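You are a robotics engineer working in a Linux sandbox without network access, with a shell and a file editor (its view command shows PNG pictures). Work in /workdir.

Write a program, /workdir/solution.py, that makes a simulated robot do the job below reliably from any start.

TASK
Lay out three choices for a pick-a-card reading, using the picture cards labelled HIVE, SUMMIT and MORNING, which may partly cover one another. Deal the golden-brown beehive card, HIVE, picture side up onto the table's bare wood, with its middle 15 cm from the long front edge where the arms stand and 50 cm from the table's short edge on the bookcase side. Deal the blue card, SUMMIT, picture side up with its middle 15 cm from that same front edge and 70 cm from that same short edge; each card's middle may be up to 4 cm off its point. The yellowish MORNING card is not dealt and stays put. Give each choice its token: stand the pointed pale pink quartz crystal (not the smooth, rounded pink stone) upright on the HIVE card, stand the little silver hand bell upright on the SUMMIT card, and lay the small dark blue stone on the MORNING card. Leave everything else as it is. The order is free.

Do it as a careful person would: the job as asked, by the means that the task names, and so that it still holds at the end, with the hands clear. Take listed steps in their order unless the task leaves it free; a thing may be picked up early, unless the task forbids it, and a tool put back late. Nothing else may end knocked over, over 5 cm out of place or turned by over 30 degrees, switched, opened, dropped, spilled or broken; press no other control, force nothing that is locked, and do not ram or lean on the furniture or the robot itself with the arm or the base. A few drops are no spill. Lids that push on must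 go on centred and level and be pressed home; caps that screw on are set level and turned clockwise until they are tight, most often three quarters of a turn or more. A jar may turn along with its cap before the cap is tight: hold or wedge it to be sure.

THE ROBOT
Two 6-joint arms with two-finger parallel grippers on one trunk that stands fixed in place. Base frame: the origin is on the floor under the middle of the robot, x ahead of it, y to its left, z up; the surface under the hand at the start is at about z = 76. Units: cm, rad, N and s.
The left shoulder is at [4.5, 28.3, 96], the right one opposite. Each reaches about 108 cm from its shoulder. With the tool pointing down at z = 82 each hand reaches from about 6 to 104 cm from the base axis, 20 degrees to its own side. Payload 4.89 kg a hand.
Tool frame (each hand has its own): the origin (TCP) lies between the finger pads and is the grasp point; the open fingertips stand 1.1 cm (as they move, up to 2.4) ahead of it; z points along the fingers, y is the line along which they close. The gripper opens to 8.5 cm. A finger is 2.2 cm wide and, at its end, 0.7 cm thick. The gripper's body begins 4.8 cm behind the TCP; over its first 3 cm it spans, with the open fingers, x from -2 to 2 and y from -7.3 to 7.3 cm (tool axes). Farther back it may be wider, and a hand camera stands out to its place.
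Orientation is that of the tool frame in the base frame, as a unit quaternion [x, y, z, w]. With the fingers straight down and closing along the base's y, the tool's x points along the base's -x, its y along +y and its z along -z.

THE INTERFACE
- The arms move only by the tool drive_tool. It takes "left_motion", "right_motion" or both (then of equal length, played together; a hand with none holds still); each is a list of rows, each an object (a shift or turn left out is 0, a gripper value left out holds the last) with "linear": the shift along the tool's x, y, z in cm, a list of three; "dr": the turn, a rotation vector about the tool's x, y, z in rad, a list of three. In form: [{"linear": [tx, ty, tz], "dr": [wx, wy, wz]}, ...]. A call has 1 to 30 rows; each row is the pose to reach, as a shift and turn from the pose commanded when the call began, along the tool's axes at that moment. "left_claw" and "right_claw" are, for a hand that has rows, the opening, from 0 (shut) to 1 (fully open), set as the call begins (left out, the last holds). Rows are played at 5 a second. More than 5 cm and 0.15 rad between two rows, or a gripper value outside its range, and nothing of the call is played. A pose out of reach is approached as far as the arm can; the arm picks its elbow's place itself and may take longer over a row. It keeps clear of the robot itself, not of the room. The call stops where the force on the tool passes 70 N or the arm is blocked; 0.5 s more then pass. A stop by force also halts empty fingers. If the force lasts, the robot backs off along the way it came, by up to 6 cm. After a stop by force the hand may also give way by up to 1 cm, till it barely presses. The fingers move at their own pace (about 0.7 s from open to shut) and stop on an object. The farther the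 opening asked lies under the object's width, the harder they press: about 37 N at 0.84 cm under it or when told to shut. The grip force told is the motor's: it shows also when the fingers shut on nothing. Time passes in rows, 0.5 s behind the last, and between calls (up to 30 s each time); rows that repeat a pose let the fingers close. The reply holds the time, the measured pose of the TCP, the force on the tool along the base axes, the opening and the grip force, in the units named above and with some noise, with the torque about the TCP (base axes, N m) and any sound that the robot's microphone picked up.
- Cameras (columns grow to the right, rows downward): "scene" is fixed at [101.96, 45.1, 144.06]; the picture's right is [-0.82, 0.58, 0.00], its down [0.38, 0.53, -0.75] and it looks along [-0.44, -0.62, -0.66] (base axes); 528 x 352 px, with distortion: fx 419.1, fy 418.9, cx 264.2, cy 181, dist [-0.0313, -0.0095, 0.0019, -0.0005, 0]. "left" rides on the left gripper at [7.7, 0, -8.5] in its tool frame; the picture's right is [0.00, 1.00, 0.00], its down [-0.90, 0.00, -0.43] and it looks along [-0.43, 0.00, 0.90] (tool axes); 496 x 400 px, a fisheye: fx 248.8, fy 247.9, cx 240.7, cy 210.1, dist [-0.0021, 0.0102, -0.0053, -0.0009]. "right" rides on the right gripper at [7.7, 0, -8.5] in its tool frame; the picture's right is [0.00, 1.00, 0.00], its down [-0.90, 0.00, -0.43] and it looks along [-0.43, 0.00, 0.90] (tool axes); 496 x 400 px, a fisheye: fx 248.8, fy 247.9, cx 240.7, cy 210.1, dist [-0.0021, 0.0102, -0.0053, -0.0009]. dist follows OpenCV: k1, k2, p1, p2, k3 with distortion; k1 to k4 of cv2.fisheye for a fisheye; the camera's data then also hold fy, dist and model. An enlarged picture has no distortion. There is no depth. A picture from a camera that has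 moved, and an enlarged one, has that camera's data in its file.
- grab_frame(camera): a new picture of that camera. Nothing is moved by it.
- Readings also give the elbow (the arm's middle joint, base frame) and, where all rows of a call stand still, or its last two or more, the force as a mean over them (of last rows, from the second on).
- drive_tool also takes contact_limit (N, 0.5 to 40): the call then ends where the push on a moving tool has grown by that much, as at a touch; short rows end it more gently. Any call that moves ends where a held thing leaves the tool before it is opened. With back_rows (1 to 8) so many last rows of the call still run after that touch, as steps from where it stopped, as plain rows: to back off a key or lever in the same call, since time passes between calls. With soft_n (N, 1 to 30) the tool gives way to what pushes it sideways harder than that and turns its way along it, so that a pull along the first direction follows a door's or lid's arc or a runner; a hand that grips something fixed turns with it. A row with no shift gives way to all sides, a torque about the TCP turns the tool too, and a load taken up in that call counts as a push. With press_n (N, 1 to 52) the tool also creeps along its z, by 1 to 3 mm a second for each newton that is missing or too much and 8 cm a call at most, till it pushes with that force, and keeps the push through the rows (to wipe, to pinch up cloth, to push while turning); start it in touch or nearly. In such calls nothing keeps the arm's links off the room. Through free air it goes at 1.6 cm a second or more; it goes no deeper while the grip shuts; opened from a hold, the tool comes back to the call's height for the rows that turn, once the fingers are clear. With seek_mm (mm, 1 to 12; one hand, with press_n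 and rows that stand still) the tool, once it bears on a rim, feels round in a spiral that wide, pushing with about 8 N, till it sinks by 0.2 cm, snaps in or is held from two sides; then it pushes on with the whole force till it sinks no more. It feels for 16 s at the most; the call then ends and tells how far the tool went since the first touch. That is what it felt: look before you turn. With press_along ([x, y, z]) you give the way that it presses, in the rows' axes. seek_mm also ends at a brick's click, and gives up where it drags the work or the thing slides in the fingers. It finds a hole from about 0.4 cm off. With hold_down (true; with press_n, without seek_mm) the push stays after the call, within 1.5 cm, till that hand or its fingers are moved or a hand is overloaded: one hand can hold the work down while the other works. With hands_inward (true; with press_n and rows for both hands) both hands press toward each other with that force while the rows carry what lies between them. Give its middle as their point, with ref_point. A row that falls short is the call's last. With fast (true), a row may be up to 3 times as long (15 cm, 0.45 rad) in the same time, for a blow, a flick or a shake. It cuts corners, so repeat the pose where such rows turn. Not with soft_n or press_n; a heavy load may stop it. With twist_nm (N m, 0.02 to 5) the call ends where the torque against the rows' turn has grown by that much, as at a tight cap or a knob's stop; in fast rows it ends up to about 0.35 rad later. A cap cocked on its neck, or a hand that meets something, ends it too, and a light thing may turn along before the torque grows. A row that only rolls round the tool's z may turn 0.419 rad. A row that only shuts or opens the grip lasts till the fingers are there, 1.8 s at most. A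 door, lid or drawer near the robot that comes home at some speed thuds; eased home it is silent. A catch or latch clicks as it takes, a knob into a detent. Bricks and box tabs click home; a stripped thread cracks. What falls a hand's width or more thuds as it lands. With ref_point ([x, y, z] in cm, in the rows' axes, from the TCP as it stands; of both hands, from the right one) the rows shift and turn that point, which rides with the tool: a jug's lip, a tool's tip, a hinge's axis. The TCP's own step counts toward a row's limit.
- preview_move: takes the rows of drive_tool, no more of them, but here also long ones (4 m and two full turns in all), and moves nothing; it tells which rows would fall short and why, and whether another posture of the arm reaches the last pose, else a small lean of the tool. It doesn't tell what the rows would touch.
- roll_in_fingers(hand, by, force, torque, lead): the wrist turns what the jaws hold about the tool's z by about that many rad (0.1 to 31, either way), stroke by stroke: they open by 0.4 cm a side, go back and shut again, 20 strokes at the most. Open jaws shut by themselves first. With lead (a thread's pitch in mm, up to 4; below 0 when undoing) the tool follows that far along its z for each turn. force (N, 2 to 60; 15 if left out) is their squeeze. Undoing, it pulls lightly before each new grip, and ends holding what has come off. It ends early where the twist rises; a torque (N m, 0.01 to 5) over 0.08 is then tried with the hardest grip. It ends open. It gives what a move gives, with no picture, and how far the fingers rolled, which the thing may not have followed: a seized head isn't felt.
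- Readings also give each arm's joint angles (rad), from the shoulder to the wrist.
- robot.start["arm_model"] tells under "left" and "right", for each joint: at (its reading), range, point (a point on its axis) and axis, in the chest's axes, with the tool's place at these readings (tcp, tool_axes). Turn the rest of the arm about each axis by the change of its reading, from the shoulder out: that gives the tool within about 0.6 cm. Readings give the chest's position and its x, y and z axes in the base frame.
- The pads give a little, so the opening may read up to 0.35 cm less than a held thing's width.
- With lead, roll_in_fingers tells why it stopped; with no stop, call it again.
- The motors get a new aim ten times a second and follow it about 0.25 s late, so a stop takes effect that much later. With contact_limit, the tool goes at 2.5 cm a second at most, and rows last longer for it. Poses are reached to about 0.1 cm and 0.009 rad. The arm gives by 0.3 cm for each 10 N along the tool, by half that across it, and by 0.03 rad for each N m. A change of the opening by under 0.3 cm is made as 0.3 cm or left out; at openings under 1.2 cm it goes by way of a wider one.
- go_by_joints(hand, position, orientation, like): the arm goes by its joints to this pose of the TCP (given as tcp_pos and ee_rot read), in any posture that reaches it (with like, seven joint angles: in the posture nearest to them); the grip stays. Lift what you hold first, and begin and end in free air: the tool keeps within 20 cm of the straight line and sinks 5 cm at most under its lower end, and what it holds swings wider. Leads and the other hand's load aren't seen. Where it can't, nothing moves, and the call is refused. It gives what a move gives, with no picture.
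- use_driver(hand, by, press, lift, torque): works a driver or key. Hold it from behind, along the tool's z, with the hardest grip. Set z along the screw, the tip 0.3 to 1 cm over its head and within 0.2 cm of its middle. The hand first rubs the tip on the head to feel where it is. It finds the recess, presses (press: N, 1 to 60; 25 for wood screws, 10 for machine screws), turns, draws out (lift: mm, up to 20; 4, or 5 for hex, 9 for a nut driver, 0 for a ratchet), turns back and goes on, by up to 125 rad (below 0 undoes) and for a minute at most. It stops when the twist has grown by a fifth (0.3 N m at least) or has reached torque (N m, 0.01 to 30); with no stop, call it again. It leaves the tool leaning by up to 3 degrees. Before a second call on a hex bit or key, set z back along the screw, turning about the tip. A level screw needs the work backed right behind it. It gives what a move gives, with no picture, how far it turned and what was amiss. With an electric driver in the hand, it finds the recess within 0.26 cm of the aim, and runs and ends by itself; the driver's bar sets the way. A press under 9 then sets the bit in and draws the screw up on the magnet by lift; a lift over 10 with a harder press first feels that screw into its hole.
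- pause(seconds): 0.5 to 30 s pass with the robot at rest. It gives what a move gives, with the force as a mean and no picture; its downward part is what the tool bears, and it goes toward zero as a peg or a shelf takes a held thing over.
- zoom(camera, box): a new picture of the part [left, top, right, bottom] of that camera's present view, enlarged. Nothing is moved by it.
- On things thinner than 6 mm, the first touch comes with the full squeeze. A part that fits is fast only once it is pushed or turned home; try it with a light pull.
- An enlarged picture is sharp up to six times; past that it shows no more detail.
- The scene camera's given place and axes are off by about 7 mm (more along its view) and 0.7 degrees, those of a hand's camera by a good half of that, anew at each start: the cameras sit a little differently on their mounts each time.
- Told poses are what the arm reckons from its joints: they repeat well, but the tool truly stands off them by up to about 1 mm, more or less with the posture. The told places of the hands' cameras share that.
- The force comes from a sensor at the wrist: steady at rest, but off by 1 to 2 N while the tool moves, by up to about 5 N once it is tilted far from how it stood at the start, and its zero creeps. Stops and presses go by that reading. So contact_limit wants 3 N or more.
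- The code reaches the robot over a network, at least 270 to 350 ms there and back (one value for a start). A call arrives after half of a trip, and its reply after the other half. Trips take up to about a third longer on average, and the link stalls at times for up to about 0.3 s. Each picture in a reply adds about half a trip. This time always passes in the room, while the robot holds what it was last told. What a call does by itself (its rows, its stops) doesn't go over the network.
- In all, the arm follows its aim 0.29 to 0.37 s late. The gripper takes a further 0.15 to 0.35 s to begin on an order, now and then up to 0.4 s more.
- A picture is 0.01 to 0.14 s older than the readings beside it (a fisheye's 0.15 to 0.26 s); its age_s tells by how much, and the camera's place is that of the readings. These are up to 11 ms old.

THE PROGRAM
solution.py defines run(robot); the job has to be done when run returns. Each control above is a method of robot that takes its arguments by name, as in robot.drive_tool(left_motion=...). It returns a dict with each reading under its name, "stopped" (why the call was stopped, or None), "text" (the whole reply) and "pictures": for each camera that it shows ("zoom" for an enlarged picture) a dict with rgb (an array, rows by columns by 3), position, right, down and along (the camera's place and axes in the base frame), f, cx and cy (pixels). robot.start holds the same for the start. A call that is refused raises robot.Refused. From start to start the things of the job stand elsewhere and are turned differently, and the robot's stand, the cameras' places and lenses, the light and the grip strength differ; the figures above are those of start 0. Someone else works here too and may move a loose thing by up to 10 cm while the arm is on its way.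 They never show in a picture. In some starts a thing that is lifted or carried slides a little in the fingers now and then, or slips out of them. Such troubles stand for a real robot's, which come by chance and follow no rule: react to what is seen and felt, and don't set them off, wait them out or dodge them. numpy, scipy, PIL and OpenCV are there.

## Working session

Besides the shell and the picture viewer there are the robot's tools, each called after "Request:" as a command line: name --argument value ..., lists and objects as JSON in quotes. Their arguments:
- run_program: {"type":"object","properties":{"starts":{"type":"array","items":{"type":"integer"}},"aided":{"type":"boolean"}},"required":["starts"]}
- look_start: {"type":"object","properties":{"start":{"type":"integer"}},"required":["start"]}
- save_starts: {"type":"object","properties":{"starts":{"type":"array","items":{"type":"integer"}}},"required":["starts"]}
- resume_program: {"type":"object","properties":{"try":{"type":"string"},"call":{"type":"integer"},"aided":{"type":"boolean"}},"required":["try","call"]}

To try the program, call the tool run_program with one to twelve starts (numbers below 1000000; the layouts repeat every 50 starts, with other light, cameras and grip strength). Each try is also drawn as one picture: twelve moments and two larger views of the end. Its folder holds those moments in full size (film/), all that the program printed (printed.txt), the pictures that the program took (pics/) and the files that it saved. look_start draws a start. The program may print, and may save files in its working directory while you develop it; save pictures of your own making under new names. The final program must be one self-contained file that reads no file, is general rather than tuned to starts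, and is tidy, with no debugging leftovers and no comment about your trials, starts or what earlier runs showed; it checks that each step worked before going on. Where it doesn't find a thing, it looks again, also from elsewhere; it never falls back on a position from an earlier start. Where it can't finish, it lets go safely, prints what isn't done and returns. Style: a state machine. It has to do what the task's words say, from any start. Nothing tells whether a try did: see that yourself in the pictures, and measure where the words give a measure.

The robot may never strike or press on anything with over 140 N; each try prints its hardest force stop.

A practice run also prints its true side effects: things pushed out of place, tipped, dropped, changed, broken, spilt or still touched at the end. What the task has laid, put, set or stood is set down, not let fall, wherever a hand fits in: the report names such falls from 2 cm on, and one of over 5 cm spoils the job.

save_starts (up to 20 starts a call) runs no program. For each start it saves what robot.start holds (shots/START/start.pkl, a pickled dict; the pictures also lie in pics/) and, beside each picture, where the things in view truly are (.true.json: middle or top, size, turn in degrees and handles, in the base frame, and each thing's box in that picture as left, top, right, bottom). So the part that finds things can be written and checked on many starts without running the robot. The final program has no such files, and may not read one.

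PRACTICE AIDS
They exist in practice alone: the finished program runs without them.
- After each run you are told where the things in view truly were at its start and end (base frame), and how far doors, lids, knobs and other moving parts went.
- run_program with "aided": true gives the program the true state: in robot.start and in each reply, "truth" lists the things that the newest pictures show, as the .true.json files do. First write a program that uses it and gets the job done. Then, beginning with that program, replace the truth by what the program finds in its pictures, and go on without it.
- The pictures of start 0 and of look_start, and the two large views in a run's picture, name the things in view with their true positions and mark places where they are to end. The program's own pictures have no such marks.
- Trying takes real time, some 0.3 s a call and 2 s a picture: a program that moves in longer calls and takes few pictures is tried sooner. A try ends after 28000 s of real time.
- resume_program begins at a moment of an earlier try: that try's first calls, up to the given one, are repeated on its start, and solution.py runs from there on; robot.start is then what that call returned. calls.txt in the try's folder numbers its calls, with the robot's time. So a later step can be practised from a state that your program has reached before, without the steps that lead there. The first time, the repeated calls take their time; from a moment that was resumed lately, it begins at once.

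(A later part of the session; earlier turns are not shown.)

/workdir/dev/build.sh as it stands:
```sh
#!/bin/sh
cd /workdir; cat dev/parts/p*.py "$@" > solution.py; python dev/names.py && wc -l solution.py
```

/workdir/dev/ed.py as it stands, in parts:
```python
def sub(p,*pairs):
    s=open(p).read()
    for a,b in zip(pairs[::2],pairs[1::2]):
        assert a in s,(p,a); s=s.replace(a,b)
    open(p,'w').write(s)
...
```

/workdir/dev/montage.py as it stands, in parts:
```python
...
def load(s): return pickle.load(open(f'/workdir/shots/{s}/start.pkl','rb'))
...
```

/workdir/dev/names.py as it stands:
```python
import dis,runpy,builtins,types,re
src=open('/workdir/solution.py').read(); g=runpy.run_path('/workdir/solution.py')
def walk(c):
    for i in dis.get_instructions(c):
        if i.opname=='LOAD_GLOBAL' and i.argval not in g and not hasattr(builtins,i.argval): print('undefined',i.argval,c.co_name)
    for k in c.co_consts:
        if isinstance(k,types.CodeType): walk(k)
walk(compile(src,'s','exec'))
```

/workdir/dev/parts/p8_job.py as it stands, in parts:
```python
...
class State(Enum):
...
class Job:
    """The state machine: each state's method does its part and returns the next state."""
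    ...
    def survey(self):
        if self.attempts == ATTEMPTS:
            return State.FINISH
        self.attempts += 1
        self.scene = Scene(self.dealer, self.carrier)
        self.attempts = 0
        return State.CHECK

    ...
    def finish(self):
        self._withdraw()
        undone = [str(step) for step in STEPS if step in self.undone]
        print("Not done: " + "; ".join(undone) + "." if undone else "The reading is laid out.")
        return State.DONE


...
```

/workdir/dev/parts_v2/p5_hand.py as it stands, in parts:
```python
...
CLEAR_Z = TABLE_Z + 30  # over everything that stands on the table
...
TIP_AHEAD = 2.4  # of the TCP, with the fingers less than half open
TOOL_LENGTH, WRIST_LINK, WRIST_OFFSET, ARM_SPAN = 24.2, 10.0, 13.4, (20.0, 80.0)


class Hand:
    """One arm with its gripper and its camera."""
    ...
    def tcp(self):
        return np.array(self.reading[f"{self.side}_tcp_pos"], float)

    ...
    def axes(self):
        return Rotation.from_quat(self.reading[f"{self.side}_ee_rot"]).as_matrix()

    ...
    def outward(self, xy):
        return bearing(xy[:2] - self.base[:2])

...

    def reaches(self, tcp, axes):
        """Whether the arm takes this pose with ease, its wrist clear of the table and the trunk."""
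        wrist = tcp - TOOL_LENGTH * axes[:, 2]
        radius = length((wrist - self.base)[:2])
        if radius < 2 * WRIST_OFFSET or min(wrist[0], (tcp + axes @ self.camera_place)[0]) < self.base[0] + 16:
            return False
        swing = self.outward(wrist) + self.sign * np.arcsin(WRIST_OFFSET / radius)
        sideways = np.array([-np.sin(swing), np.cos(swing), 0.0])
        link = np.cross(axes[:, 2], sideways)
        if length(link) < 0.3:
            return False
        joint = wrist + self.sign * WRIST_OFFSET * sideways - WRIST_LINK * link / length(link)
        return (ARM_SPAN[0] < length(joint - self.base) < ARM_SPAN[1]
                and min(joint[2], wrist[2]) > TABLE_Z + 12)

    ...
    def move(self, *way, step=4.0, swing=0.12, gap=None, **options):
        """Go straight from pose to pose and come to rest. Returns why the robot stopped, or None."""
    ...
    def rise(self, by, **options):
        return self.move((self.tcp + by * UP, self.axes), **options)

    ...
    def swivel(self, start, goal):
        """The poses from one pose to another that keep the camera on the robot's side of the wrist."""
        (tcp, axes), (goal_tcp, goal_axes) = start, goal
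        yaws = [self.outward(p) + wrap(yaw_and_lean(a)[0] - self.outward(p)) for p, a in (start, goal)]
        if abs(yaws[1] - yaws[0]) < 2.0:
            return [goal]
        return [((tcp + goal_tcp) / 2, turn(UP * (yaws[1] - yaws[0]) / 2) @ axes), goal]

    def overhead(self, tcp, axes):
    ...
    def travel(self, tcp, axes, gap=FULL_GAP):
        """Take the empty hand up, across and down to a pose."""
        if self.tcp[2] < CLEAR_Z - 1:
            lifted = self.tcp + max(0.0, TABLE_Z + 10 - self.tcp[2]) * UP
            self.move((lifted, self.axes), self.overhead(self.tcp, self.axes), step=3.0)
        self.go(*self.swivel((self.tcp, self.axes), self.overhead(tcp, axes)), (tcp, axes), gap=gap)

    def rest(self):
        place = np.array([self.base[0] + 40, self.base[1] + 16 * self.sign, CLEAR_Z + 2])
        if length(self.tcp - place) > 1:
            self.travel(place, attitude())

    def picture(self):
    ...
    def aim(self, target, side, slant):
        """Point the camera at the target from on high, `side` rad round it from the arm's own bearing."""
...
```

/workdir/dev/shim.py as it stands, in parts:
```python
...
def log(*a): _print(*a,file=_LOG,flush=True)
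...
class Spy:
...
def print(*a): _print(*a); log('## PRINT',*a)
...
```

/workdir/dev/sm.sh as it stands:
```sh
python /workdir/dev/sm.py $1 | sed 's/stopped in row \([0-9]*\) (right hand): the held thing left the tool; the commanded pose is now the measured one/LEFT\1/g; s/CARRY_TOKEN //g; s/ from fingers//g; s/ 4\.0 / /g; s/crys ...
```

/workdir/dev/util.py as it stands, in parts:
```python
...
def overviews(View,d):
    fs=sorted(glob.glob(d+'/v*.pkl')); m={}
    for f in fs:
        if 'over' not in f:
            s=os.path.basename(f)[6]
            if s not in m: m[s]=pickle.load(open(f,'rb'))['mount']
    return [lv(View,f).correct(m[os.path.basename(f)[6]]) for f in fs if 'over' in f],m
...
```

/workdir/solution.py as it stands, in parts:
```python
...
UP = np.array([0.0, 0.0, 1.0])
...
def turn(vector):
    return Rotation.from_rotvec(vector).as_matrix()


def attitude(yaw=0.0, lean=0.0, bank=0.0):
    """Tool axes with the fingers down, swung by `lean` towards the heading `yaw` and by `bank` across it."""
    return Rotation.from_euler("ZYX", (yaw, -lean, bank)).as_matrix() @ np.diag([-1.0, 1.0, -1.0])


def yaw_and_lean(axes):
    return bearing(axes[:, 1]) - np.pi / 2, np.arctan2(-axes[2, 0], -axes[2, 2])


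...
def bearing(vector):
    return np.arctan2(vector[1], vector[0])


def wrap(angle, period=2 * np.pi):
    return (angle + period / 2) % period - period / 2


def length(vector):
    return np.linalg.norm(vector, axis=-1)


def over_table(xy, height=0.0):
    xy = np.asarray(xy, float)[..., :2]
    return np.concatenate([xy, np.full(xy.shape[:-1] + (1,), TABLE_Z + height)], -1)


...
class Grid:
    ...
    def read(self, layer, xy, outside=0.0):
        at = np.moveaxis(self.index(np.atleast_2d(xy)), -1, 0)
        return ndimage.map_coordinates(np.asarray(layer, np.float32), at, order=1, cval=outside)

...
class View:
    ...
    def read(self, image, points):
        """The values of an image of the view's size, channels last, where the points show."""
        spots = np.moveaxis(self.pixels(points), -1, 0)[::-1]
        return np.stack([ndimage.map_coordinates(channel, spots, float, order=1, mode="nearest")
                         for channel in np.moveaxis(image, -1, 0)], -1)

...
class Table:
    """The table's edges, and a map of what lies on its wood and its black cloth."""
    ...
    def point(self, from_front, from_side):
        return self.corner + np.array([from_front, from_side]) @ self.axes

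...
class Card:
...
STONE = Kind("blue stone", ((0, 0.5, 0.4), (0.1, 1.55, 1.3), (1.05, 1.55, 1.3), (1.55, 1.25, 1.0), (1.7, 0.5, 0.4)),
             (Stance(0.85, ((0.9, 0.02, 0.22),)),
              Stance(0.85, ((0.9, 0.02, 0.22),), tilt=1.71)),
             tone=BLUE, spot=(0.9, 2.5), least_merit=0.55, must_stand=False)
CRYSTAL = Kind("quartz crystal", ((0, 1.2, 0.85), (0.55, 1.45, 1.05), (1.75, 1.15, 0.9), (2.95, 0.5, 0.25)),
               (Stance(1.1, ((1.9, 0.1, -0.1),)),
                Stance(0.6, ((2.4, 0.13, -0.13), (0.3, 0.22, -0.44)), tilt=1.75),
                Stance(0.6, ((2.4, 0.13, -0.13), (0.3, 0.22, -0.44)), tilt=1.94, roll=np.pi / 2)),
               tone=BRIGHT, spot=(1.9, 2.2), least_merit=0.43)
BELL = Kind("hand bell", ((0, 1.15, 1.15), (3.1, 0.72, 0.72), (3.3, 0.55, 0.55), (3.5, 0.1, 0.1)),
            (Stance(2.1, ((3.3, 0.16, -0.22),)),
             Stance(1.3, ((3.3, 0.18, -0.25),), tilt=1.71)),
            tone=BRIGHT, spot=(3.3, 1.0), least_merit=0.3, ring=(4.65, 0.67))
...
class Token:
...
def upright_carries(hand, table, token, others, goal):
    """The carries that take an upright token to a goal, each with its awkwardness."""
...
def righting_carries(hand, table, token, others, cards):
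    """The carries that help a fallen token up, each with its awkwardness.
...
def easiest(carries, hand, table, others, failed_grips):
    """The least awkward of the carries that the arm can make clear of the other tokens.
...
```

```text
truly, at the end (base frame, cm): hive card middle [50.4, 19.5, 76.0], its own corners [[43.1, 24.2, 76.0], [43.4, 14.5, 76.0], [57.6, 14.9, 76.0], [57.3, 24.6, 76.0]], 100% lying open; bare table edge top [48.5, 0.0, 76.0], turned -90.0 degrees; summit card middle [50.3, -0.5, 76.0], its own corners [[43.1, 4.2, 76.0], [48.6, -8.9, 76.0], [57.6, -5.1, 76.0], [52.0, 8.0, 76.0]], 100% lying open; quartz crystal middle [50.3, 19.7, 77.6], turned -111.0 degrees; hand bell middle [50.2, -0.3, 78.8], turned 126.0 degrees; blue stone middle [86.8, 5.3, 76.9], turned 43.0 degrees; morning card middle [87.0, 5.1, 76.0], its own corners [[79.1, 8.6, 76.0], [80.9, -1.0, 76.1], [94.8, 1.6, 76.0], [93.1, 11.1, 76.0]], 100% lying open; renewal card middle [71.9, 54.9, 76.2], its own corners [[65.2, 60.3, 76.1], [64.5, 50.6, 76.1], [78.6, 49.5, 76.1], [79.4, 59.2, 76.1]], 100% lying open; bloom card middle [72.0, 54.9, 76.1], its own corners [[65.3, 60.3, 76.1], [64.5, 50.7, 76.1], [78.7, 49.5, 76.1], [79.5, 59.2, 76.1]], 100% lying open; pink stone middle [73.0, 54.9, 77.0], turned -74.0 degrees; marbled listen card middle [72.5, -56.5, 76.1], its own corners [[64.9, -52.4, 76.0], [65.9, -62.1, 76.0], [80.1, -60.6, 76.0], [79.0, -51.0, 76.0]], 100% lying open; trust card middle [72.0, -42.6, 76.9], its own corners [[64.8, -37.9, 76.8], [65.0, -47.6, 76.8], [79.2, -47.3, 76.9], [79.0, -37.6, 76.9]], 100% lying open; moss card middle [72.0, -42.5, 76.8], its own corners [[64.8, -37.8, 76.8], [65.0, -47.5, 76.8], [79.2, -47.2, 76.8], [79.0, -37.5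, 76.8]], 100% lying open; frost card middle [72.0, -42.5, 76.3], its own corners [[64.8, -37.7, 76.2], [65.0, -47.4, 76.2], [79.2, -47.2, 76.2], [79.0, -37.5, 76.2]], 100% lying open; shelter card middle [71.4, 41.1, 76.2], its own corners [[64.0, 45.5, 76.1], [64.6, 35.8, 76.1], [78.8, 36.7, 76.1], [78.2, 46.4, 76.1]], 100% lying open; purple stone middle [72.5, 41.0, 77.0], turned 145.0 degrees
truly, parts that move: lighter trigger slides from 0 (shut) to 9 (open) mm: -0 at the start, -0 to -0 on the way, -0 at the end
The reading is laid out.

start 78: the program ran to its end; ended at 704 s after 248 calls; force stops 0; side effects: none; picture: runs/025_start78/film.png
truly, at the start (base frame, cm): hive card middle [84.6, 8.1, 76.8], its own corners [[76.4, 10.7, 77.1], [79.2, 1.5, 76.3], [92.8, 5.5, 76.4], [90.0, 14.8, 77.1]], 100% lying open; bare table edge top [48.5, 0.0, 76.0], turned -90.0 degrees; summit card middle [85.9, 7.3, 76.6], its own corners [[79.9, 13.5, 77.2], [82.3, -0.5, 76.1], [91.9, 1.2, 76.1], [89.4, 15.1, 77.1]], 100% lying open; quartz crystal middle [85.1, -9.6, 77.5], turned 145.0 degrees; hand bell middle [70.9, -13.4, 78.8], turned -176.0 degrees; blue stone middle [48.0, -15.5, 76.8], turned -137.0 degrees; morning card middle [87.0, 5.1, 76.1], its own corners [[79.1, 8.6, 76.0], [80.9, -1.0, 76.1], [94.8, 1.6, 76.0], [93.1, 11.1, 76.0]], 100% lying open; purple stone middle [72.5, 41.0, 77.0], turned 145.0 degrees; shelter card middle [71.4, 41.1, 76.2], its own corners [[64.0, 45.5, 76.1], [64.6, 35.8, 76.1], [78.8, 36.7, 76.1], [78.2, 46.4, 76.1]], 100% lying open; rain card middle [71.5, 40.9, 76.1], its own corners [[64.1, 45.3, 76.1], [64.7, 35.6, 76.1], [78.9, 36.6, 76.1], [78.2, 46.3, 76.1]], 100% lying open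; marbled begin card middle [71.4, -4.1, 76.1], its own corners [[65.5, 2.1, 76.0], [63.4, -7.4, 76.0], [77.3, -10.4, 76.0], [79.3, -0.9, 76.1]], 100% lying open; marbled breathe card middle [74.4, -2.7, 76.0], its own corners [[66.7, 1.1, 76.0], [68.1, -8.5, 76.0], [82.1, -6.5, 76.0], [80.7, 3.1, 76.0]], 100% lying open; bottle cap middle [90.1, 21.4, 83.5], turned -70.0 degrees; trust card middle [72.0, -42.6, 76.9], its own corners [[64.8, -37.9, 76.8], [65.0, -47.6, 76.8], [79.2, -47.3, 76.9], [79.0, -37.6, 76.9]], 100% lying open; moss card middle [72.0, -42.5, 76.8], its own corners [[64.8, -37.8, 76.8], [65.0, -47.5, 76.8], [79.2, -47.2, 76.8], [79.0, -37.5, 76.8]], 100% lying open; breeze card middle [72.0, -42.5, 76.8], its own corners [[64.7, -37.9, 76.7], [65.0, -47.6, 76.7], [79.2, -47.2, 76.7], [78.9, -37.5, 76.7]], 100% lying open
truly, at the end (base frame, cm): hive card middle [50.2, 19.7, 76.0], its own corners [[42.2, 22.8, 76.0], [44.5, 13.3, 76.0], [58.3, 16.6, 76.0], [56.0, 26.1, 76.0]], 100% lying open; bare table edge top [48.5, 0.0, 76.0], turned -90.0 degrees; summit card middle [50.3, -0.3, 76.0], its own corners [[44.2, 5.8, 76.0], [46.8, -8.2, 76.0], [56.3, -6.4, 76.0], [53.7, 7.6, 76.0]], 100% lying open; quartz crystal middle [50.3, 19.7, 77.6], turned -139.0 degrees; hand bell middle [50.3, -0.3, 78.8], turned 169.0 degrees; blue stone middle [86.9, 5.0, 76.9], turned -148.0 degrees; morning card middle [87.0, 5.1, 76.0], its own corners [[79.1, 8.6, 76.0], [80.9, -1.0, 76.1], [94.8, 1.6, 76.0], [93.1, 11.1, 76.0]], 100% lying open; renewal card middle [71.9, 54.9, 76.2], its own corners [[65.2, 60.3, 76.1], [64.5, 50.6, 76.1], [78.6, 49.5, 76.1], [79.4, 59.2, 76.1]], 100% lying open; bloom card middle [72.0, 54.9, 76.1], its own corners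 [[65.3, 60.3, 76.1], [64.5, 50.7, 76.1], [78.7, 49.5, 76.1], [79.5, 59.2, 76.1]], 100% lying open; pink stone middle [73.0, 54.9, 77.0], turned -74.0 degrees; thaw card middle [72.0, 54.9, 76.0], its own corners [[65.3, 60.4, 76.0], [64.5, 50.7, 76.0], [78.7, 49.5, 76.0], [79.5, 59.2, 76.0]], 100% lying open; marbled listen card middle [72.5, -56.5, 76.1], its own corners [[64.9, -52.4, 76.0], [65.9, -62.1, 76.0], [80.1, -60.6, 76.0], [79.0, -51.0, 76.0]], 100% lying open; trust card middle [72.0, -42.6, 76.9], its own corners [[64.8, -37.9, 76.8], [65.0, -47.6, 76.8], [79.2, -47.3, 76.9], [79.0, -37.6, 76.9]], 100% lying open; moss card middle [72.0, -42.5, 76.8], its own corners [[64.8, -37.8, 76.8], [65.0, -47.5, 76.8], [79.2, -47.2, 76.8], [79.0, -37.5, 76.8]], 100% lying open; frost card middle [72.0, -42.5, 76.3], its own corners [[64.8, -37.7, 76.2], [65.0, -47.4, 76.2], [79.2, -47.2, 76.2], [79.0, -37.5, 76.2]], 100% lying open; shelter card middle [71.4, 41.1, 76.2], its own corners [[64.0, 45.5, 76.1], [64.6, 35.8, 76.1], [78.8, 36.7, 76.1], [78.2, 46.4, 76.1]], 100% lying open
truly, parts that move: lighter trigger slides from 0 (shut) to 9 (open) mm: -0 at the start, -0 to -0 on the way, -0 at the end; card box lid turns from 0 (shut) to 105 (open) degrees: -0 at the start, -0 to -0 on the way, -0 at the end
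The reading is laid out.
```

```bash
cd /workdir; n=$(grep -n 'PRINT' runs/025_start73/log.txt | grep -m1 'arrive' | cut -d: -f1); head -$n runs/025_start73/log.txt | grep '##' | tail -22 | cut -c4-130 | tr '\n' '|'; echo; sed -n "$((n-9)),$((n+10))p" runs/025_start73/log.txt | sed 's/ F \[[^]]*\]//' | cut -c1-260
```

```text
route [52.0, 36.4] [51.1, 30.6] [50.2, 24.8]|hovercard HIVE 0.68|touch True 2.71 gap 0.32|card HIVE [50.2, 24.8, 76.0] -3 0.91|route [76.9, -28.2] [69.6, -22.2] [50.2, 4.8]|carry [-1.16, 0.3] [0.81, 0.3] [0.0, 0.0, 1.8] near 0.0|hovertok bell d 0.13 m 0.44|grip 1.88 3.84|touch True 4.08 gap 1.8|tok bell [50.3, 4.9] yaw 1.21 up r 4.0 s 0.80 m 0.71|route [77.9, -14.2] [65.6, -6.7] [50.2, 24.8]|carry [0.82, 0.3] [0.99, 0.3] [0.2, 0.0, 1.8] near 0.0|hovertok crystal d 0.09 m 0.90|grip 2.0 2.96|PRINT CARRY_TOKEN: the quartz crystal slipped|tok crystal [60.1, 0.6] yaw 3.87 LYING r 4.0 s 0.83 m 0.57|route [60.1, 0.6] [58.2, -5.3] [47.2, -20.2]|carry [-0.84, 0.15, 0.05] [-2.69, 0.15, 0.05] [0.0, 0.0, 1.84] near 0.0|hovertok crystal d 0.19 m 0.60|grip 2.68 2.9|touch True 2.87 gap 2.68|PRINT CHECK: the right hand did not arrive (out of reach)|
  203 r 604.1 [47.47, -20.02, 81.9] gap 2.68 28.8 
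  204 r 610.5 [47.46, -20.04, 78.87] gap 2.68 28.6 stopped in row 28 (right hand): the force on the tool changed by as much as was asked; the commanded pose now 
## touch True 2.87 gap 2.68
  205 r 612.1 [47.45, -20.05, 79.0] gap 2.68 28.7 
  206 r 614.7 [47.45, -20.05, 79.0] gap 4.72 0.0 
  207 r 618.4 [47.46, -20.07, 85.98] gap 4.72 0.1 
  208 r 621.4 [47.43, -20.04, 105.96] gap 4.72 0.0 
  209 r 622.9 [46.83, -19.95, 105.98] gap 8.52 0.0  right hand out of reach, approached as far as the arm can: row 2 (row 2: joint 6 at its end (1 is at the shoulder); short by 0.4 cm and 0.07 rad)
  210 r 624.1 [46.98, -20.12, 105.98] gap 8.52 0.2  right hand out of reach, approached as far as the arm can: row 1 (row 1: joint 6 at its end (1 is at the shoulder); short by 0.4 cm and 0.105 rad)
## PRINT CHECK: the right hand did not arrive (out of reach)
  211 r 625.3 [46.94, -20.4, 105.99] gap 8.52 0.2  right hand out of reach, approached as far as the arm can: row 1 (row 1: joint 6 at its end (1 is at the shoulder); short by 1.0 cm and 0.105 rad)
  212 r 627.0 [46.94, -20.4, 105.98] gap 8.52 0.0 
## PRINT While withdrawing: the right hand did not arrive (out of reach)
  213 r 628.2 [46.94, -20.4, 105.98] gap 8.52 0.1  right hand out of reach, approached as far as the arm can: row 1 (row 1: joint 6 at its end (1 is at the shoulder); short by 0.5 cm and 0.122 rad)
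  214 r 629.5 [47.01, -20.48, 105.97] gap 8.52 0.1  right hand out of reach, approached as far as the arm can: row 1 (row 1: joint 6 at its end (1 is at the shoulder); short by 0.4 cm and 0.122 rad)
## PRINT CHECK: the right hand did not arrive (out of reach)
  215 r 630.7 [46.97, -20.77, 105.99] gap 8.52 0.1  right hand out of reach, approached as far as the arm can: row 1 (row 1: joint 6 at its end (1 is at the shoulder); short by 1.0 cm and 0.105 rad)
  216 r 632.4 [46.97, -20.77, 105.99] gap 8.52 0.0 
## PRINT While withdrawing: the right hand did not arrive (out of reach)
  217 r 633.7 [47.03, -20.86, 105.99] gap 8.52 0.1  right hand out of reach, approached as far as the arm can: row 1 (row 1: joint 6 at its end (1 is at the shoulder); short by 0.5 cm and 0.122 rad)
```

View /workdir/runs/025_start73/film.png

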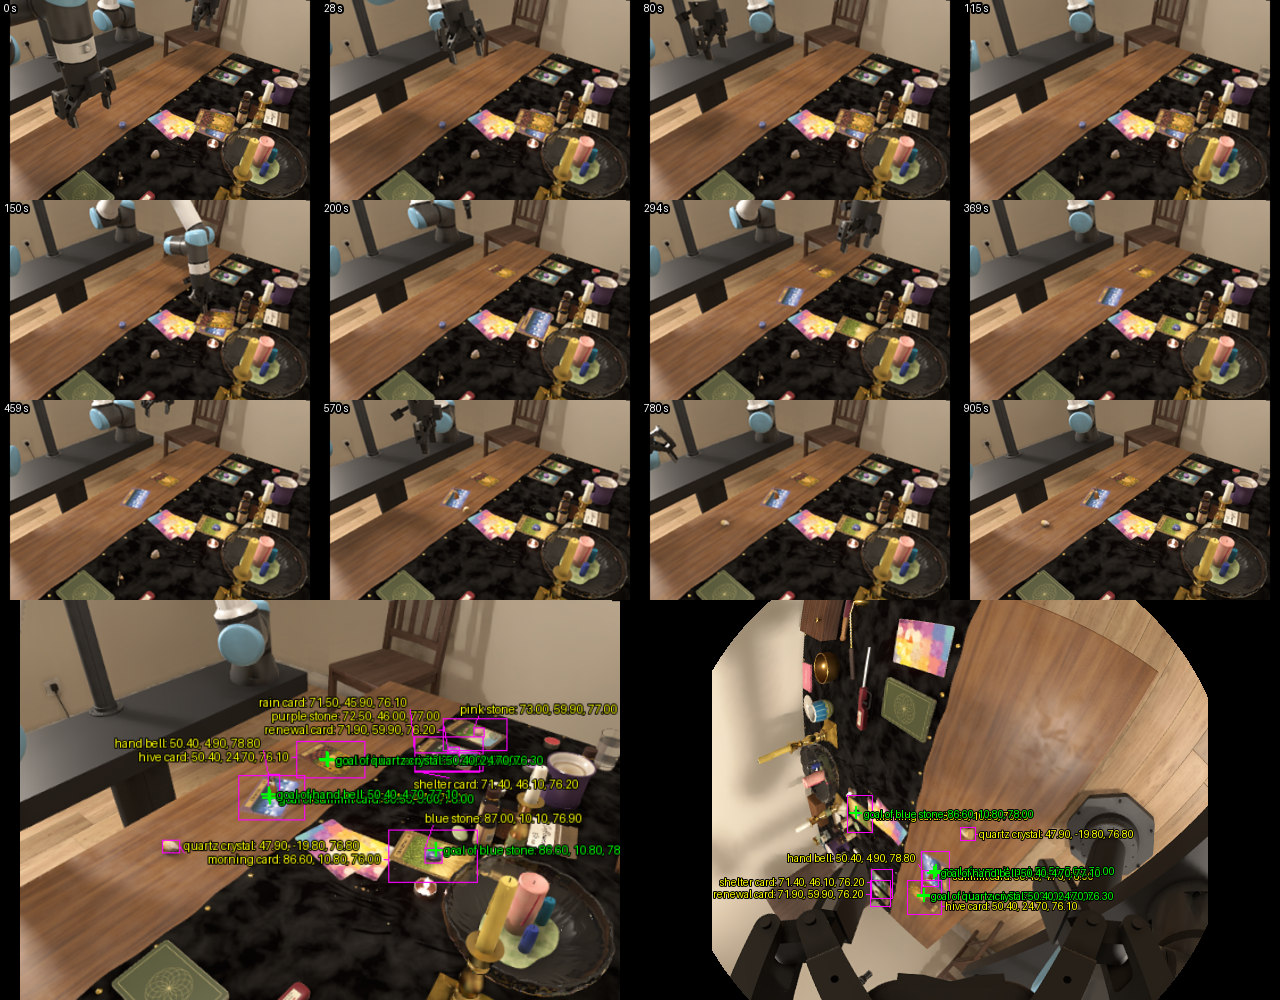

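```bash
cd /workdir && python - <<'EOF'
import pickle
st=pickle.load(open('shots/4/start.pkl','rb'))
for s in ('left','right'): print(s,st['arm_model'][s])
print([k for k in st]); print(st['right_joint angles'] if 'right_joint angles' in st else None)
EOF
grep -l "go_by_joints" dev/*.py; grep -h "at its end\|out of reach" runs/0[12]*/log.txt | grep -v PRINT | sed 's/.*(row [0-9]*: //; s/;.*//' | sort | uniq -c; grep -c "at its end\|out of reach" runs/0[12]*/log.txt | grep -v ':0'; dev/sm.sh 025 420 | grep -v start73
```

```text
left {'at': [-0.05393, 0.09285, 0.0, 1.62281, 1.71618, 1.5708, -0.05341], 'range': [[-2.96706, 2.96706], [-1.65806, 1.95477], [0.0, 0.0], [0.03491, 2.86234], [-1.15192, 4.76475], [-2.96706, 2.96706], [-3.05433, 3.05433]], 'point': [[6.0, 42.0, 0.0], [6.74, 28.22, 0.0], [6.74, 28.22, 0.0], [9.98, 41.51, 42.32], [48.71, 43.61, 36.66], [49.39, 30.92, 36.66], [59.38, 31.46, 26.66]], 'axis': [[0.0, 0.0, -1.0], [-0.0539, 0.9985, 0.0], [0.0, 0.0, 0.0], [-0.0539, 0.9985, 0.0], [0.0539, -0.9985, 0.0], [0.9985, 0.0539, 0.0005], [-0.0004, -0.0001, 1.0]], 'slides': [False, False, False, False, False, False, False], 'tcp': [59.39, 31.47, 12.46], 'tool_axes': [[-1.0, -0.0006, -0.0004], [-0.0006, 1.0, 0.0001], [0.0004, 0.0001, -1.0]]}
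right {'at': [0.03613, 0.38746, 0.0, 1.40394, 1.79141, 1.5708, 0.03648], 'range': [[-2.96706, 2.96706], [-1.65806, 1.95477], [0.0, 0.0], [0.03491, 2.86234], [-1.15192, 4.76475], [-2.96706, 2.96706], [-3.05433, 3.05433]], 'point': [[6.0, -42.0, 0.0], [5.5, -28.21, 0.0], [5.5, -28.21, 0.0], [22.02, -40.72, 39.35], [60.25, -39.33, 30.77], [59.79, -26.64, 30.77], [69.78, -26.28, 20.77]], 'axis': [[0.0, 0.0, 1.0], [-0.0362, 0.9993, 0.0], [0.0, 0.0, 0.0], [-0.0362, 0.9993, 0.0], [0.0362, -0.9993, 0.0], [-0.9993, -0.0362, 0.0], [0.0, 0.0, -1.0]], 'slides': [False, False, False, False, False, False, False], 'tcp': [69.78, -26.28, 6.56], 'tool_axes': [[-1.0, 0.0002, 0.0], [0.0002, 1.0, 0.0], [0.0, 0.0, -1.0]]}
['stopped', 'text', 't', 'left_tcp_pos', 'left_ee_rot', 'left_contact_force', 'left_wrist_torque', 'left_finger_gap', 'left_finger_force', 'left_joint angles', 'left_elbow', 'right_tcp_pos', 'right_ee_rot', 'right_contact_force', 'right_wrist_torque', 'right_finger_gap', 'right_finger_force', 'right_joint angles', 'right_elbow', 'chest position', 'chest axes', 'pictures', 'arm_model']
[0.037, 0.387, 0.0, 1.403, 1.791, 1.571, 0.037]
     14 joint 3 at its end (1 is at the shoulder)
    184 joint 6 at its end (1 is at the shoulder)
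      3 the arm would meet the other arm
      2 the arm would meet the robot's body
runs/010_start109/log.txt:1
runs/010_start55/log.txt:1
runs/010_start64/log.txt:4
runs/010_start67/log.txt:4
runs/010_start75/log.txt:2
runs/015_start10/log.txt:7
runs/015_start2/log.txt:4
runs/025_start73/log.txt:357
start65 err 0 stone0.81 crystal0.59 bell0.5 card0.83 hHI0.73 hSU0.86 hst0.88 hbe0.49 hcr0.94 :: t2.74|t3.65|g2.69|t2.81|t2.7|t2.7|g1.85|t3.97|g1.93|t2.96|!The reading is laid out.
start66 err 0 stone0.85 crystal0.63 bell0.47 card0.84 hHI0.71 hSU0.94 hst0.92 hbe0.46 hcr0.92 :: t2.75|t3.35|g2.57|t2.87|t2.67|t2.73|g1.83|!CARRY_TOKEN: hand bell slipped|t5.21|g1.83|!CARRY_TOKEN: hand bell slipped|t6.92|[66.4,-21.8] L 0.11|[61.7,-14.1] up 11.0 0.59|g1.83|t4.11|g2.03|t2.91|!The reading is laid out.
start67 err 0 stone0.8 crystal0.61 bell0.53 card0.86 hHI0.69 hSU0.91 hst0.7 hbe0.55 hcr1.01 :: t2.65|t3.2|g2.43|t3.12|t2.6|t2.66|g1.82|t3.9|g1.98|t2.91|!The reading is laid out.
start68 err 0 stone0.82 crystal0.63 bell0.54 card0.82 hHI0.76 hSU0.96 hst0.95 hbe0.55 hcr0.88 :: t2.8|t3.34|g2.52|t2.94|t2.77|t2.76|g1.78|t3.98|g2.03|t2.93|!The reading is laid out.
start69 err 0 stone0.79 crystal0.61 bell0.59 card0.86 hHI0.71 hSU0.86 hst0.91 hbe0.62 hcr1.02 :: t2.87|t3.66|g2.64|t2.94|t2.75|t2.75|g1.87|t3.86|g2.04|t2.96|!The reading is laid out.
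start70 err 0 stone0.78 crystal0.69 bell0.49 card0.84 hHI0.71 hSU0.86 hst0.81 hbe0.51 hcr0.79 :: t2.73|t3.59|g2.69|t2.88|t2.71|t2.72|g1.82|t3.86|g1.95|t2.9|!The reading is laid out.
start72 err 0 stone0.78 crystal0.71 bell0.52 card0.85 hHI0.65 hSU0.92 hst0.96 hbe0.58 hcr0.73 :: t2.76|t2.72|g2.52|t2.91|t2.72|t2.73|g1.88|t3.9|g2.09|t2.92|!The reading is laid out.
start74 err 0 stone0.85 crystal0.64 bell0.55 card0.85 hHI0.66 hSU0.91 hst0.89 hbe0.47 hcr0.88 :: [58.8,-65.6] L 0.05|t2.72|t2.8|g2.47|t2.95|t2.7|t2.71|g1.86|t3.99|g2.05|t2.96|!The reading is laid out.
start76 err 0 stone0.83 crystal0.63 bell0.54 card0.83 hHI0.76 hSU0.91 hst0.81 hbe0.44 hcr0.84 :: [109.5,-65.6] L 0.01|t2.76|t2.79|g2.55|t2.93|t2.75|t2.77|g1.85|  172 r 487.1 [78.44,-25.65,82.87] gap 0.0 21.5 LEFT6|!CARRY_TOKEN: hand bell slipped|[77.9,-28.2] L 0.69|g2.31|t2.78|[47.2,-30.2] L 0.53|g1.96|t3.05|g1.78|t3.93|g1.96|t2.98|!The reading is laid out.
start77 err 0 stone0.84 crystal0.61 bell0.57 card0.82 hHI0.69 hSU0.84 hst0.84 hbe0.57 hcr0.89 :: [96.9,-59.3] L 0.09|t2.67|t3.54|g2.64|t2.95|t2.68|t2.68|g1.88|t3.96|g1.99|t2.89|!The reading is laid out.
start78 err 0 stone0.84 crystal0.65 bell0.5 card0.81 hHI0.75 hSU0.86 hst0.82 hbe0.51 hcr1.03 :: [92.9,-56.5] up 0.08|t2.82|t3.76|g2.48|t2.99|t2.71|t2.76|g1.88|t3.86|g1.92|t2.99|!The reading is laid out.
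```

```bash
cd /workdir && python - <<'EOF'
import sys; sys.path.insert(0,'dev')
from ed import sub
sub('dev/parts/p5_hand.py',
'''TOOL_LENGTH, WRIST_LINK, WRIST_OFFSET, ARM_SPAN = 24.2, 10.0, 13.4, (20.0, 80.0)
''','''TOOL_LENGTH, WRIST_LINK, WRIST_OFFSET, ARM_SPAN = 24.2, 10.0, 13.4, (20.0, 80.0)
WRIST_ROLL = 2.8  # either way from the plane in which the arm bends
''',
'''    def reaches(self, tcp, axes):
''','''    def _plane_and_roll(self, tcp, axes):
        """For a pose, the bearing of the plane in which the arm bends, and the tool's yaw from that plane."""
        wrist = (tcp - TOOL_LENGTH * axes[:, 2] - self.base)[:2]
        plane = bearing(wrist) + self.sign * np.arcsin(min(1.0, WRIST_OFFSET / length(wrist)))
        return plane, wrap(yaw_and_lean(axes)[0] - plane)

    def reaches(self, tcp, axes):
''',
'''        swing = self.outward(wrist) + self.sign * np.arcsin(WRIST_OFFSET / radius)
        sideways = np.array([-np.sin(swing), np.cos(swing), 0.0])
        link = np.cross(axes[:, 2], sideways)
        if length(link) < 0.3:
''','''        plane, roll = self._plane_and_roll(tcp, axes)
        sideways = np.array([-np.sin(plane), np.cos(plane), 0.0])
        link = np.cross(axes[:, 2], sideways)
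        if length(link) < 0.3 or abs(roll) > WRIST_ROLL:
''',
'''        """The poses from one pose to another that keep the camera on the robot's side of the wrist."""
        (tcp, axes), (goal_tcp, goal_axes) = start, goal
        yaws = [self.outward(p) + wrap(yaw_and_lean(a)[0] - self.outward(p)) for p, a in (start, goal)]
        if abs(yaws[1] - yaws[0]) < 2.0:
            return [goal]
        return [((tcp + goal_tcp) / 2, turn(UP * (yaws[1] - yaws[0]) / 2) @ axes), goal]
''','''        """The poses from one pose to another, the way round that keeps the wrist off the end of its roll."""
        angle = sum(self._plane_and_roll(*goal)) - sum(self._plane_and_roll(*start))
        if abs(angle) < 2.0:
            return [goal]
        return [((start[0] + goal[0]) / 2, turn(UP * angle / 2) @ start[1]), goal]
''',
'''        if length(self.tcp - place) > 1:
            self.travel(place, attitude())
''','''        if length(self.tcp - place) < 1:
            return
        try:
            self.travel(place, attitude())
        except Trouble:
            if self.reading["stopped"] or self.tcp[2] < CLEAR_Z - 5:
                raise
            self.reading = self.robot.go_by_joints(hand=self.side, position=place.tolist(),
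                                                   orientation=Rotation.from_matrix(attitude()).as_quat().tolist(),
                                                   like=self.robot.start[f"{self.side}_joint angles"])
''',
'''    def rest(self):
''','''    def rest(self):
        """Take the hand out of the way; by its joints if one of them, at its end, bars the straight way."""
''')
sub('dev/parts/p8_job.py','print("Not done: " +','print("Not done, or not seen to be: " +')
EOF
dev/build.sh; awk 'length>120' solution.py
cat > dev/t22.py <<'EOF'
# kinematic rehearsal with true joint limits: tokens (fallen or not) at random places, whole sequence of moves
from util import *
from multiprocessing import Pool
from collections import Counter
exec(open(sys.argv[1] if len(sys.argv)>1 else '/workdir/solution.py').read())
st=pickle.load(open('/workdir/shots/4/start.pkl','rb'))
def ik(side,p,R):
    sg=1 if side=='left' else -1; base=np.array([6,42*sg,96.]); w=p-24.2*R[:,2]-base; r=length(w[:2])
    if r<13.5: return None
    s=bearing(w)+sg*np.arcsin(13.4/r); sd=np.array([-np.sin(s),np.cos(s),0]); fw=np.array([np.cos(s),np.sin(s),0])
    l=np.cross(R[:,2],sd); n=length(l); l/=n; j=w+sg*13.4*sd-10*l; a,b=j@fw,j[2]; d=np.hypot(a,b)
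    c=(d*d-42.5**2-39.2**2)/(2*42.5*39.2)
    if abs(c)>1: return None
    q3=np.arccos(c); q2=np.arctan2(a,b)-np.arctan2(39.2*np.sin(q3),42.5+39.2*c)
    return np.array([-sg*s,q2,0,q3,q2+q3+np.arctan2(l[2],l@fw),np.arccos(R[:,2]@sd),-sg*np.arctan2(l@R[:,1],-l@R[:,0])])
class Mock:
    class Refused(Exception): pass
    start=st
    def __init__(s): s.r={k:v for k,v in st.items() if k!='pictures'}; s.bad=set(); s.tag=''
    def drive_tool(s,**k):
        h='left' if 'left_motion' in k else 'right'; r=s.r=dict(s.r); R=Rotation.from_quat(r[h+'_ee_rot']); p0=np.array(r[h+'_tcp_pos'])
        q0=ik(h,p0,R.as_matrix()); lim=np.array(st['arm_model'][h]['range'])
        for row in k[h+'_motion']:
            p=p0+R.apply(row['linear']); Q=R*Rotation.from_rotvec(row['dr']); q=ik(h,p,Q.as_matrix())
            if q is None: s.bad.add(s.tag+'far')
            else:
                for i in np.nonzero((q<lim[:,0])|(q>lim[:,1]))[0]: s.bad.add(s.tag+f'j{i}')
                if q0 is not None and abs(q-q0).max()>1: s.bad.add(s.tag+f'jump{abs(q-q0).argmax()}')
            q0=q
        r['stopped']=None; r[h+'_tcp_pos']=p.tolist(); r[h+'_ee_rot']=Q.as_quat(); return r
for s in ('left','right'): assert abs(ik(s,np.array(st[s+'_tcp_pos']),Rotation.from_quat(st[s+'_ee_rot']).as_matrix())-st[s+'_joint angles']).max()<.02
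TABLES=[Table(overviews(View,'/workdir/runs/025_start%d'%n)[0][:12]) for n in (72,73,76,67)]
def one(seed):
    g=np.random.default_rng(seed); T=TABLES[seed%4]; m=Mock(); h=Hand(m,'right'); h.rest()
    kind=(BELL,CRYSTAL)[seed//4%2]; A=turn(UP*.2)
    cards=[Card('HIVE',over_table(T.point(15,50)),A),Card('SUMMIT',over_table(T.point(15,70)),turn(UP*-1.2)),Card('MORNING',over_table(T.point(51.5,65)),A)]
    goal=cards[kind is BELL].xy; a=T.point(g.uniform(30,64),g.uniform(82,104))
    xy=a+g.uniform()*(goal-a)+g.normal(0,4,2)
    others=[Token(STONE,cards[2].xy,0,STONE.stances[0])]+([Token(BELL,cards[1].xy,0,BELL.stances[0])] if kind is CRYSTAL else [])
    if min(length(o.xy-xy) for o in others)<4: return 'skip',
    t=Token(kind,xy,g.uniform(0,6.28),kind.stances[g.integers(1,len(kind.stances))]); d=(kind.name,np.round(xy).tolist(),round(t.yaw,1)); n=0
    try:
        for n in range(5):
            m.tag=f'{n}look:'
            for s,e in ((-.9,0),(0,.25),(.9,0)): h.aim(over_table(t.xy,2),s,.75-e)
            c=easiest(righting_carries(h,T,t,others,cards) if t.fallen else upright_carries(h,T,t,others,goal),h,T,others,[])
            m.tag=f'{n}to:'; p,ax=c.pick_pose; h.travel(p+7*UP,ax); h.move((p,ax))
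            m.tag=f'{n}carry:'; h.move(*c.poses,c.put_pose); h.rise(7)
            if not t.fallen: break
            t=Token(kind,c.way[-1],t.yaw+c.put[0]-c.taken[0]+g.normal(0,.1),t.stance if c.put[1]==c.taken[1] else kind.stances[0])
            if t.fallen: t.yaw+=-wrap(t.yaw-np.pi/2-c.put[0],np.pi)+g.normal(0,.1)
        m.tag='rest:'; h.rest()
    except Trouble as e: return f'{n} {e}',d
    return f'{n+1} carries '+' '.join(sorted(m.bad)),d
with Pool(6) as p: O=p.map(one,range(480))
for k,n in Counter(o[0] for o in O).most_common(): print(n,k,[o[1:] for o in O if o[0]==k][:3] if n<40 else '')
EOF
cd dev; time python t22.py
```

```text
1314 solution.py
480 3 carries  
real	1m15.790s
user	2m13.976s
sys	0m1.786s
```

```bash
cd /workdir && cat dev/parts_v2/p*.py > /tmp/old.py && cd dev && python t22.py /tmp/old.py | cut -c1-220; cd ..; grep -n 'drive' runs/025_start73/calls.txt | sed -n '/^21[0-2]:/p'
cat > dev/e10.py <<'EOF'

# test: go on from the stuck wrist; the first swivel is made to fail so that the way by the joints is taken
def run(robot):
    for c in ('left','right'): robot.start['pictures'][c]=robot.grab_frame(camera=c)['pictures'][c]
    robot.start['right_joint angles']=[0.037, 0.387, 0.0, 1.403, 1.791, 1.571, 0.037]
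    job=Job(Spy(robot)); h=job.carrier
    h.swivel=lambda a,b:[(a[0],turn(-1.5*UP)@a[1]),b]
    log('## before',h.reading['right_joint angles']); h.rest(); log('## after',h.reading['right_joint angles'],h.tcp,h.reading['text'][:200])
    del h.swivel
    job.survey(); sc=job.scene
    for k,xy in ((BELL,(50.4,4.9)),(STONE,(87,10))):
        sc.tokens[k]=Token(k,np.array(xy),0,k.stances[0]); sc.expected[k.name]=np.array(xy)
    job.survey=lambda: State.CHECK
    job.run()
EOF
dev/build.sh dev/shim.py dev/e10.py
```

```text
468 3 carries  
12 3 carries 1look:j6 1look:jump6 [(('quartz crystal', [57.0, -12.0], 4.2),), (('hand bell', [65.0, -11.0], 4.7),), (('quartz crystal', [56.0, -12.0], 4.0),)]
210:210 624.1 s drive_tool
211:211 625.3 s drive_tool
212:212 627.0 s drive_tool
1386 solution.py
```

Request:
resume_program --try "025_start73" --call 212

```text
start 73: the program ran to its end; ended at 1288 s after 250 calls; force stops 0; side effects: none; picture: runs/026_start73/film.png
truly, at the start (base frame, cm): hive card middle [84.6, 13.1, 76.8], its own corners [[76.4, 15.7, 77.1], [79.2, 6.5, 76.3], [92.8, 10.5, 76.4], [90.0, 19.8, 77.1]], 100% lying open; bare table edge top [48.5, 5.0, 76.0], turned -90.0 degrees; summit card middle [85.9, 12.3, 76.6], its own corners [[79.9, 18.5, 77.2], [82.3, 4.5, 76.1], [91.9, 6.2, 76.1], [89.4, 20.1, 77.1]], 100% lying open; quartz crystal middle [77.9, -14.2, 77.5], turned 62.0 degrees; hand bell middle [77.0, -28.2, 78.8], turned 169.0 degrees; blue stone middle [59.2, -11.4, 76.8], turned -57.0 degrees; morning card middle [87.0, 10.1, 76.1], its own corners [[79.1, 13.6, 76.0], [80.9, 4.0, 76.1], [94.8, 6.6, 76.0], [93.1, 16.1, 76.0]], 100% lying open; trust card middle [72.0, -37.6, 76.9], its own corners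 [[64.8, -32.9, 76.8], [65.0, -42.6, 76.8], [79.2, -42.3, 76.9], [79.0, -32.6, 76.9]], 100% lying open; moss card middle [72.0, -37.5, 76.8], its own corners [[64.8, -32.8, 76.8], [65.0, -42.5, 76.8], [79.2, -42.2, 76.8], [79.0, -32.5, 76.8]], 100% lying open; breeze card middle [72.0, -37.5, 76.8], its own corners [[64.7, -32.9, 76.7], [65.0, -42.6, 76.7], [79.2, -42.2, 76.7], [78.9, -32.5, 76.7]], 100% lying open; orchard card middle [72.0, -37.5, 76.7], its own corners [[64.8, -32.8, 76.7], [65.0, -42.5, 76.7], [79.2, -42.2, 76.7], [79.0, -32.5, 76.7]], 100% lying open; gate card middle [72.0, -37.5, 76.7], its own corners [[64.9, -32.8, 76.6], [65.0, -42.5, 76.6], [79.2, -42.3, 76.6], [79.1, -32.6, 76.6]], 100% lying open; nest card middle [72.0, -37.5, 76.5], its own corners [[64.8, -32.8, 76.5], [65.0, -42.5, 76.5], [79.2, -42.2, 76.5], [79.0, -32.5, 76.5]], 100% lying open; ember card middle [71.9, -37.5, 76.5], its own corners [[64.7, -32.8, 76.4], [64.9, -42.5, 76.4], [79.1, -42.2, 76.5], [78.9, -32.5, 76.4]], 100% lying open; path card middle [72.0, -37.6, 76.3], its own corners [[64.8, -32.9, 76.3], [65.1, -42.6, 76.3], [79.3, -42.2, 76.3], [79.0, -32.5, 76.3]], 100% lying open; frost card middle [72.0, -37.5, 76.3], its own corners [[64.8, -32.7, 76.2], [65.0, -42.4, 76.2], [79.2, -42.2, 76.2], [79.0, -32.5, 76.2]], 100% lying open
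truly, at the end (base frame, cm): hive card middle [50.4, 24.7, 76.0], its own corners [[43.6, 30.0, 76.0], [43.1, 20.3, 76.0], [57.3, 19.5, 76.0], [57.8, 29.2, 76.0]], 100% lying open; bare table edge top [48.5, 5.0, 76.0], turned -90.0 degrees; summit card middle [50.4, 4.7, 76.0], its own corners [[43.2, 9.4, 76.0], [48.7, -3.7, 76.0], [57.6, 0.1, 76.0], [52.1, 13.2, 76.0]], 100% lying open; quartz crystal middle [50.4, 24.9, 77.6], turned -134.0 degrees; hand bell middle [50.4, 4.9, 78.8], turned -76.0 degrees; blue stone middle [87.0, 10.1, 76.9], turned 16.0 degrees; morning card middle [86.6, 10.8, 76.0], its own corners [[78.7, 14.1, 76.0], [80.6, 4.6, 76.1], [94.6, 7.4, 76.0], [92.7, 16.9, 76.0]], 100% lying open; renewal card middle [71.9, 59.9, 76.2], its own corners [[65.2, 65.3, 76.1], [64.5, 55.6, 76.1], [78.6, 54.5, 76.1], [79.4, 64.2, 76.1]], 100% lying open; bloom card middle [72.0, 59.9, 76.1], its own corners [[65.3, 65.3, 76.1], [64.6, 55.7, 76.1], [78.7, 54.5, 76.1], [79.5, 64.2, 76.1]], 100% lying open; pink stone middle [73.0, 59.9, 77.0], turned -74.0 degrees; marbled listen card middle [72.5, -51.5, 76.1], its own corners [[64.9, -47.4, 76.0], [65.9, -57.1, 76.0], [80.1, -55.6, 76.0], [79.0, -46.0, 76.0]], 100% lying open; shelter card middle [71.4, 46.1, 76.2], its own corners [[64.0, 50.5, 76.1], [64.6, 40.8, 76.1], [78.8, 41.7, 76.1], [78.2, 51.4, 76.1]], 100% lying open; purple stone middle [72.5, 46.0, 77.0], turned 145.0 degrees; rain card middle [71.5, 45.9, 76.1], its own corners [[64.1, 50.3, 76.1], [64.7, 40.6, 76.1], [78.9, 41.6, 76.1], [78.2, 51.3, 76.1]], 100% lying open
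truly, parts that move: lighter trigger slides from 0 (shut) to 9 (open) mm: -0 at the start, -0 to -0 on the way, -0 at the end; card box lid turns from 0 (shut) to 105 (open) degrees: -0 at the start, -0 to -0 on the way, -0 at the end
CARRY_TOKEN: the quartz crystal slipped
PICK_TOKEN: the fingers did not close on the quartz crystal
The reading is laid out.
```

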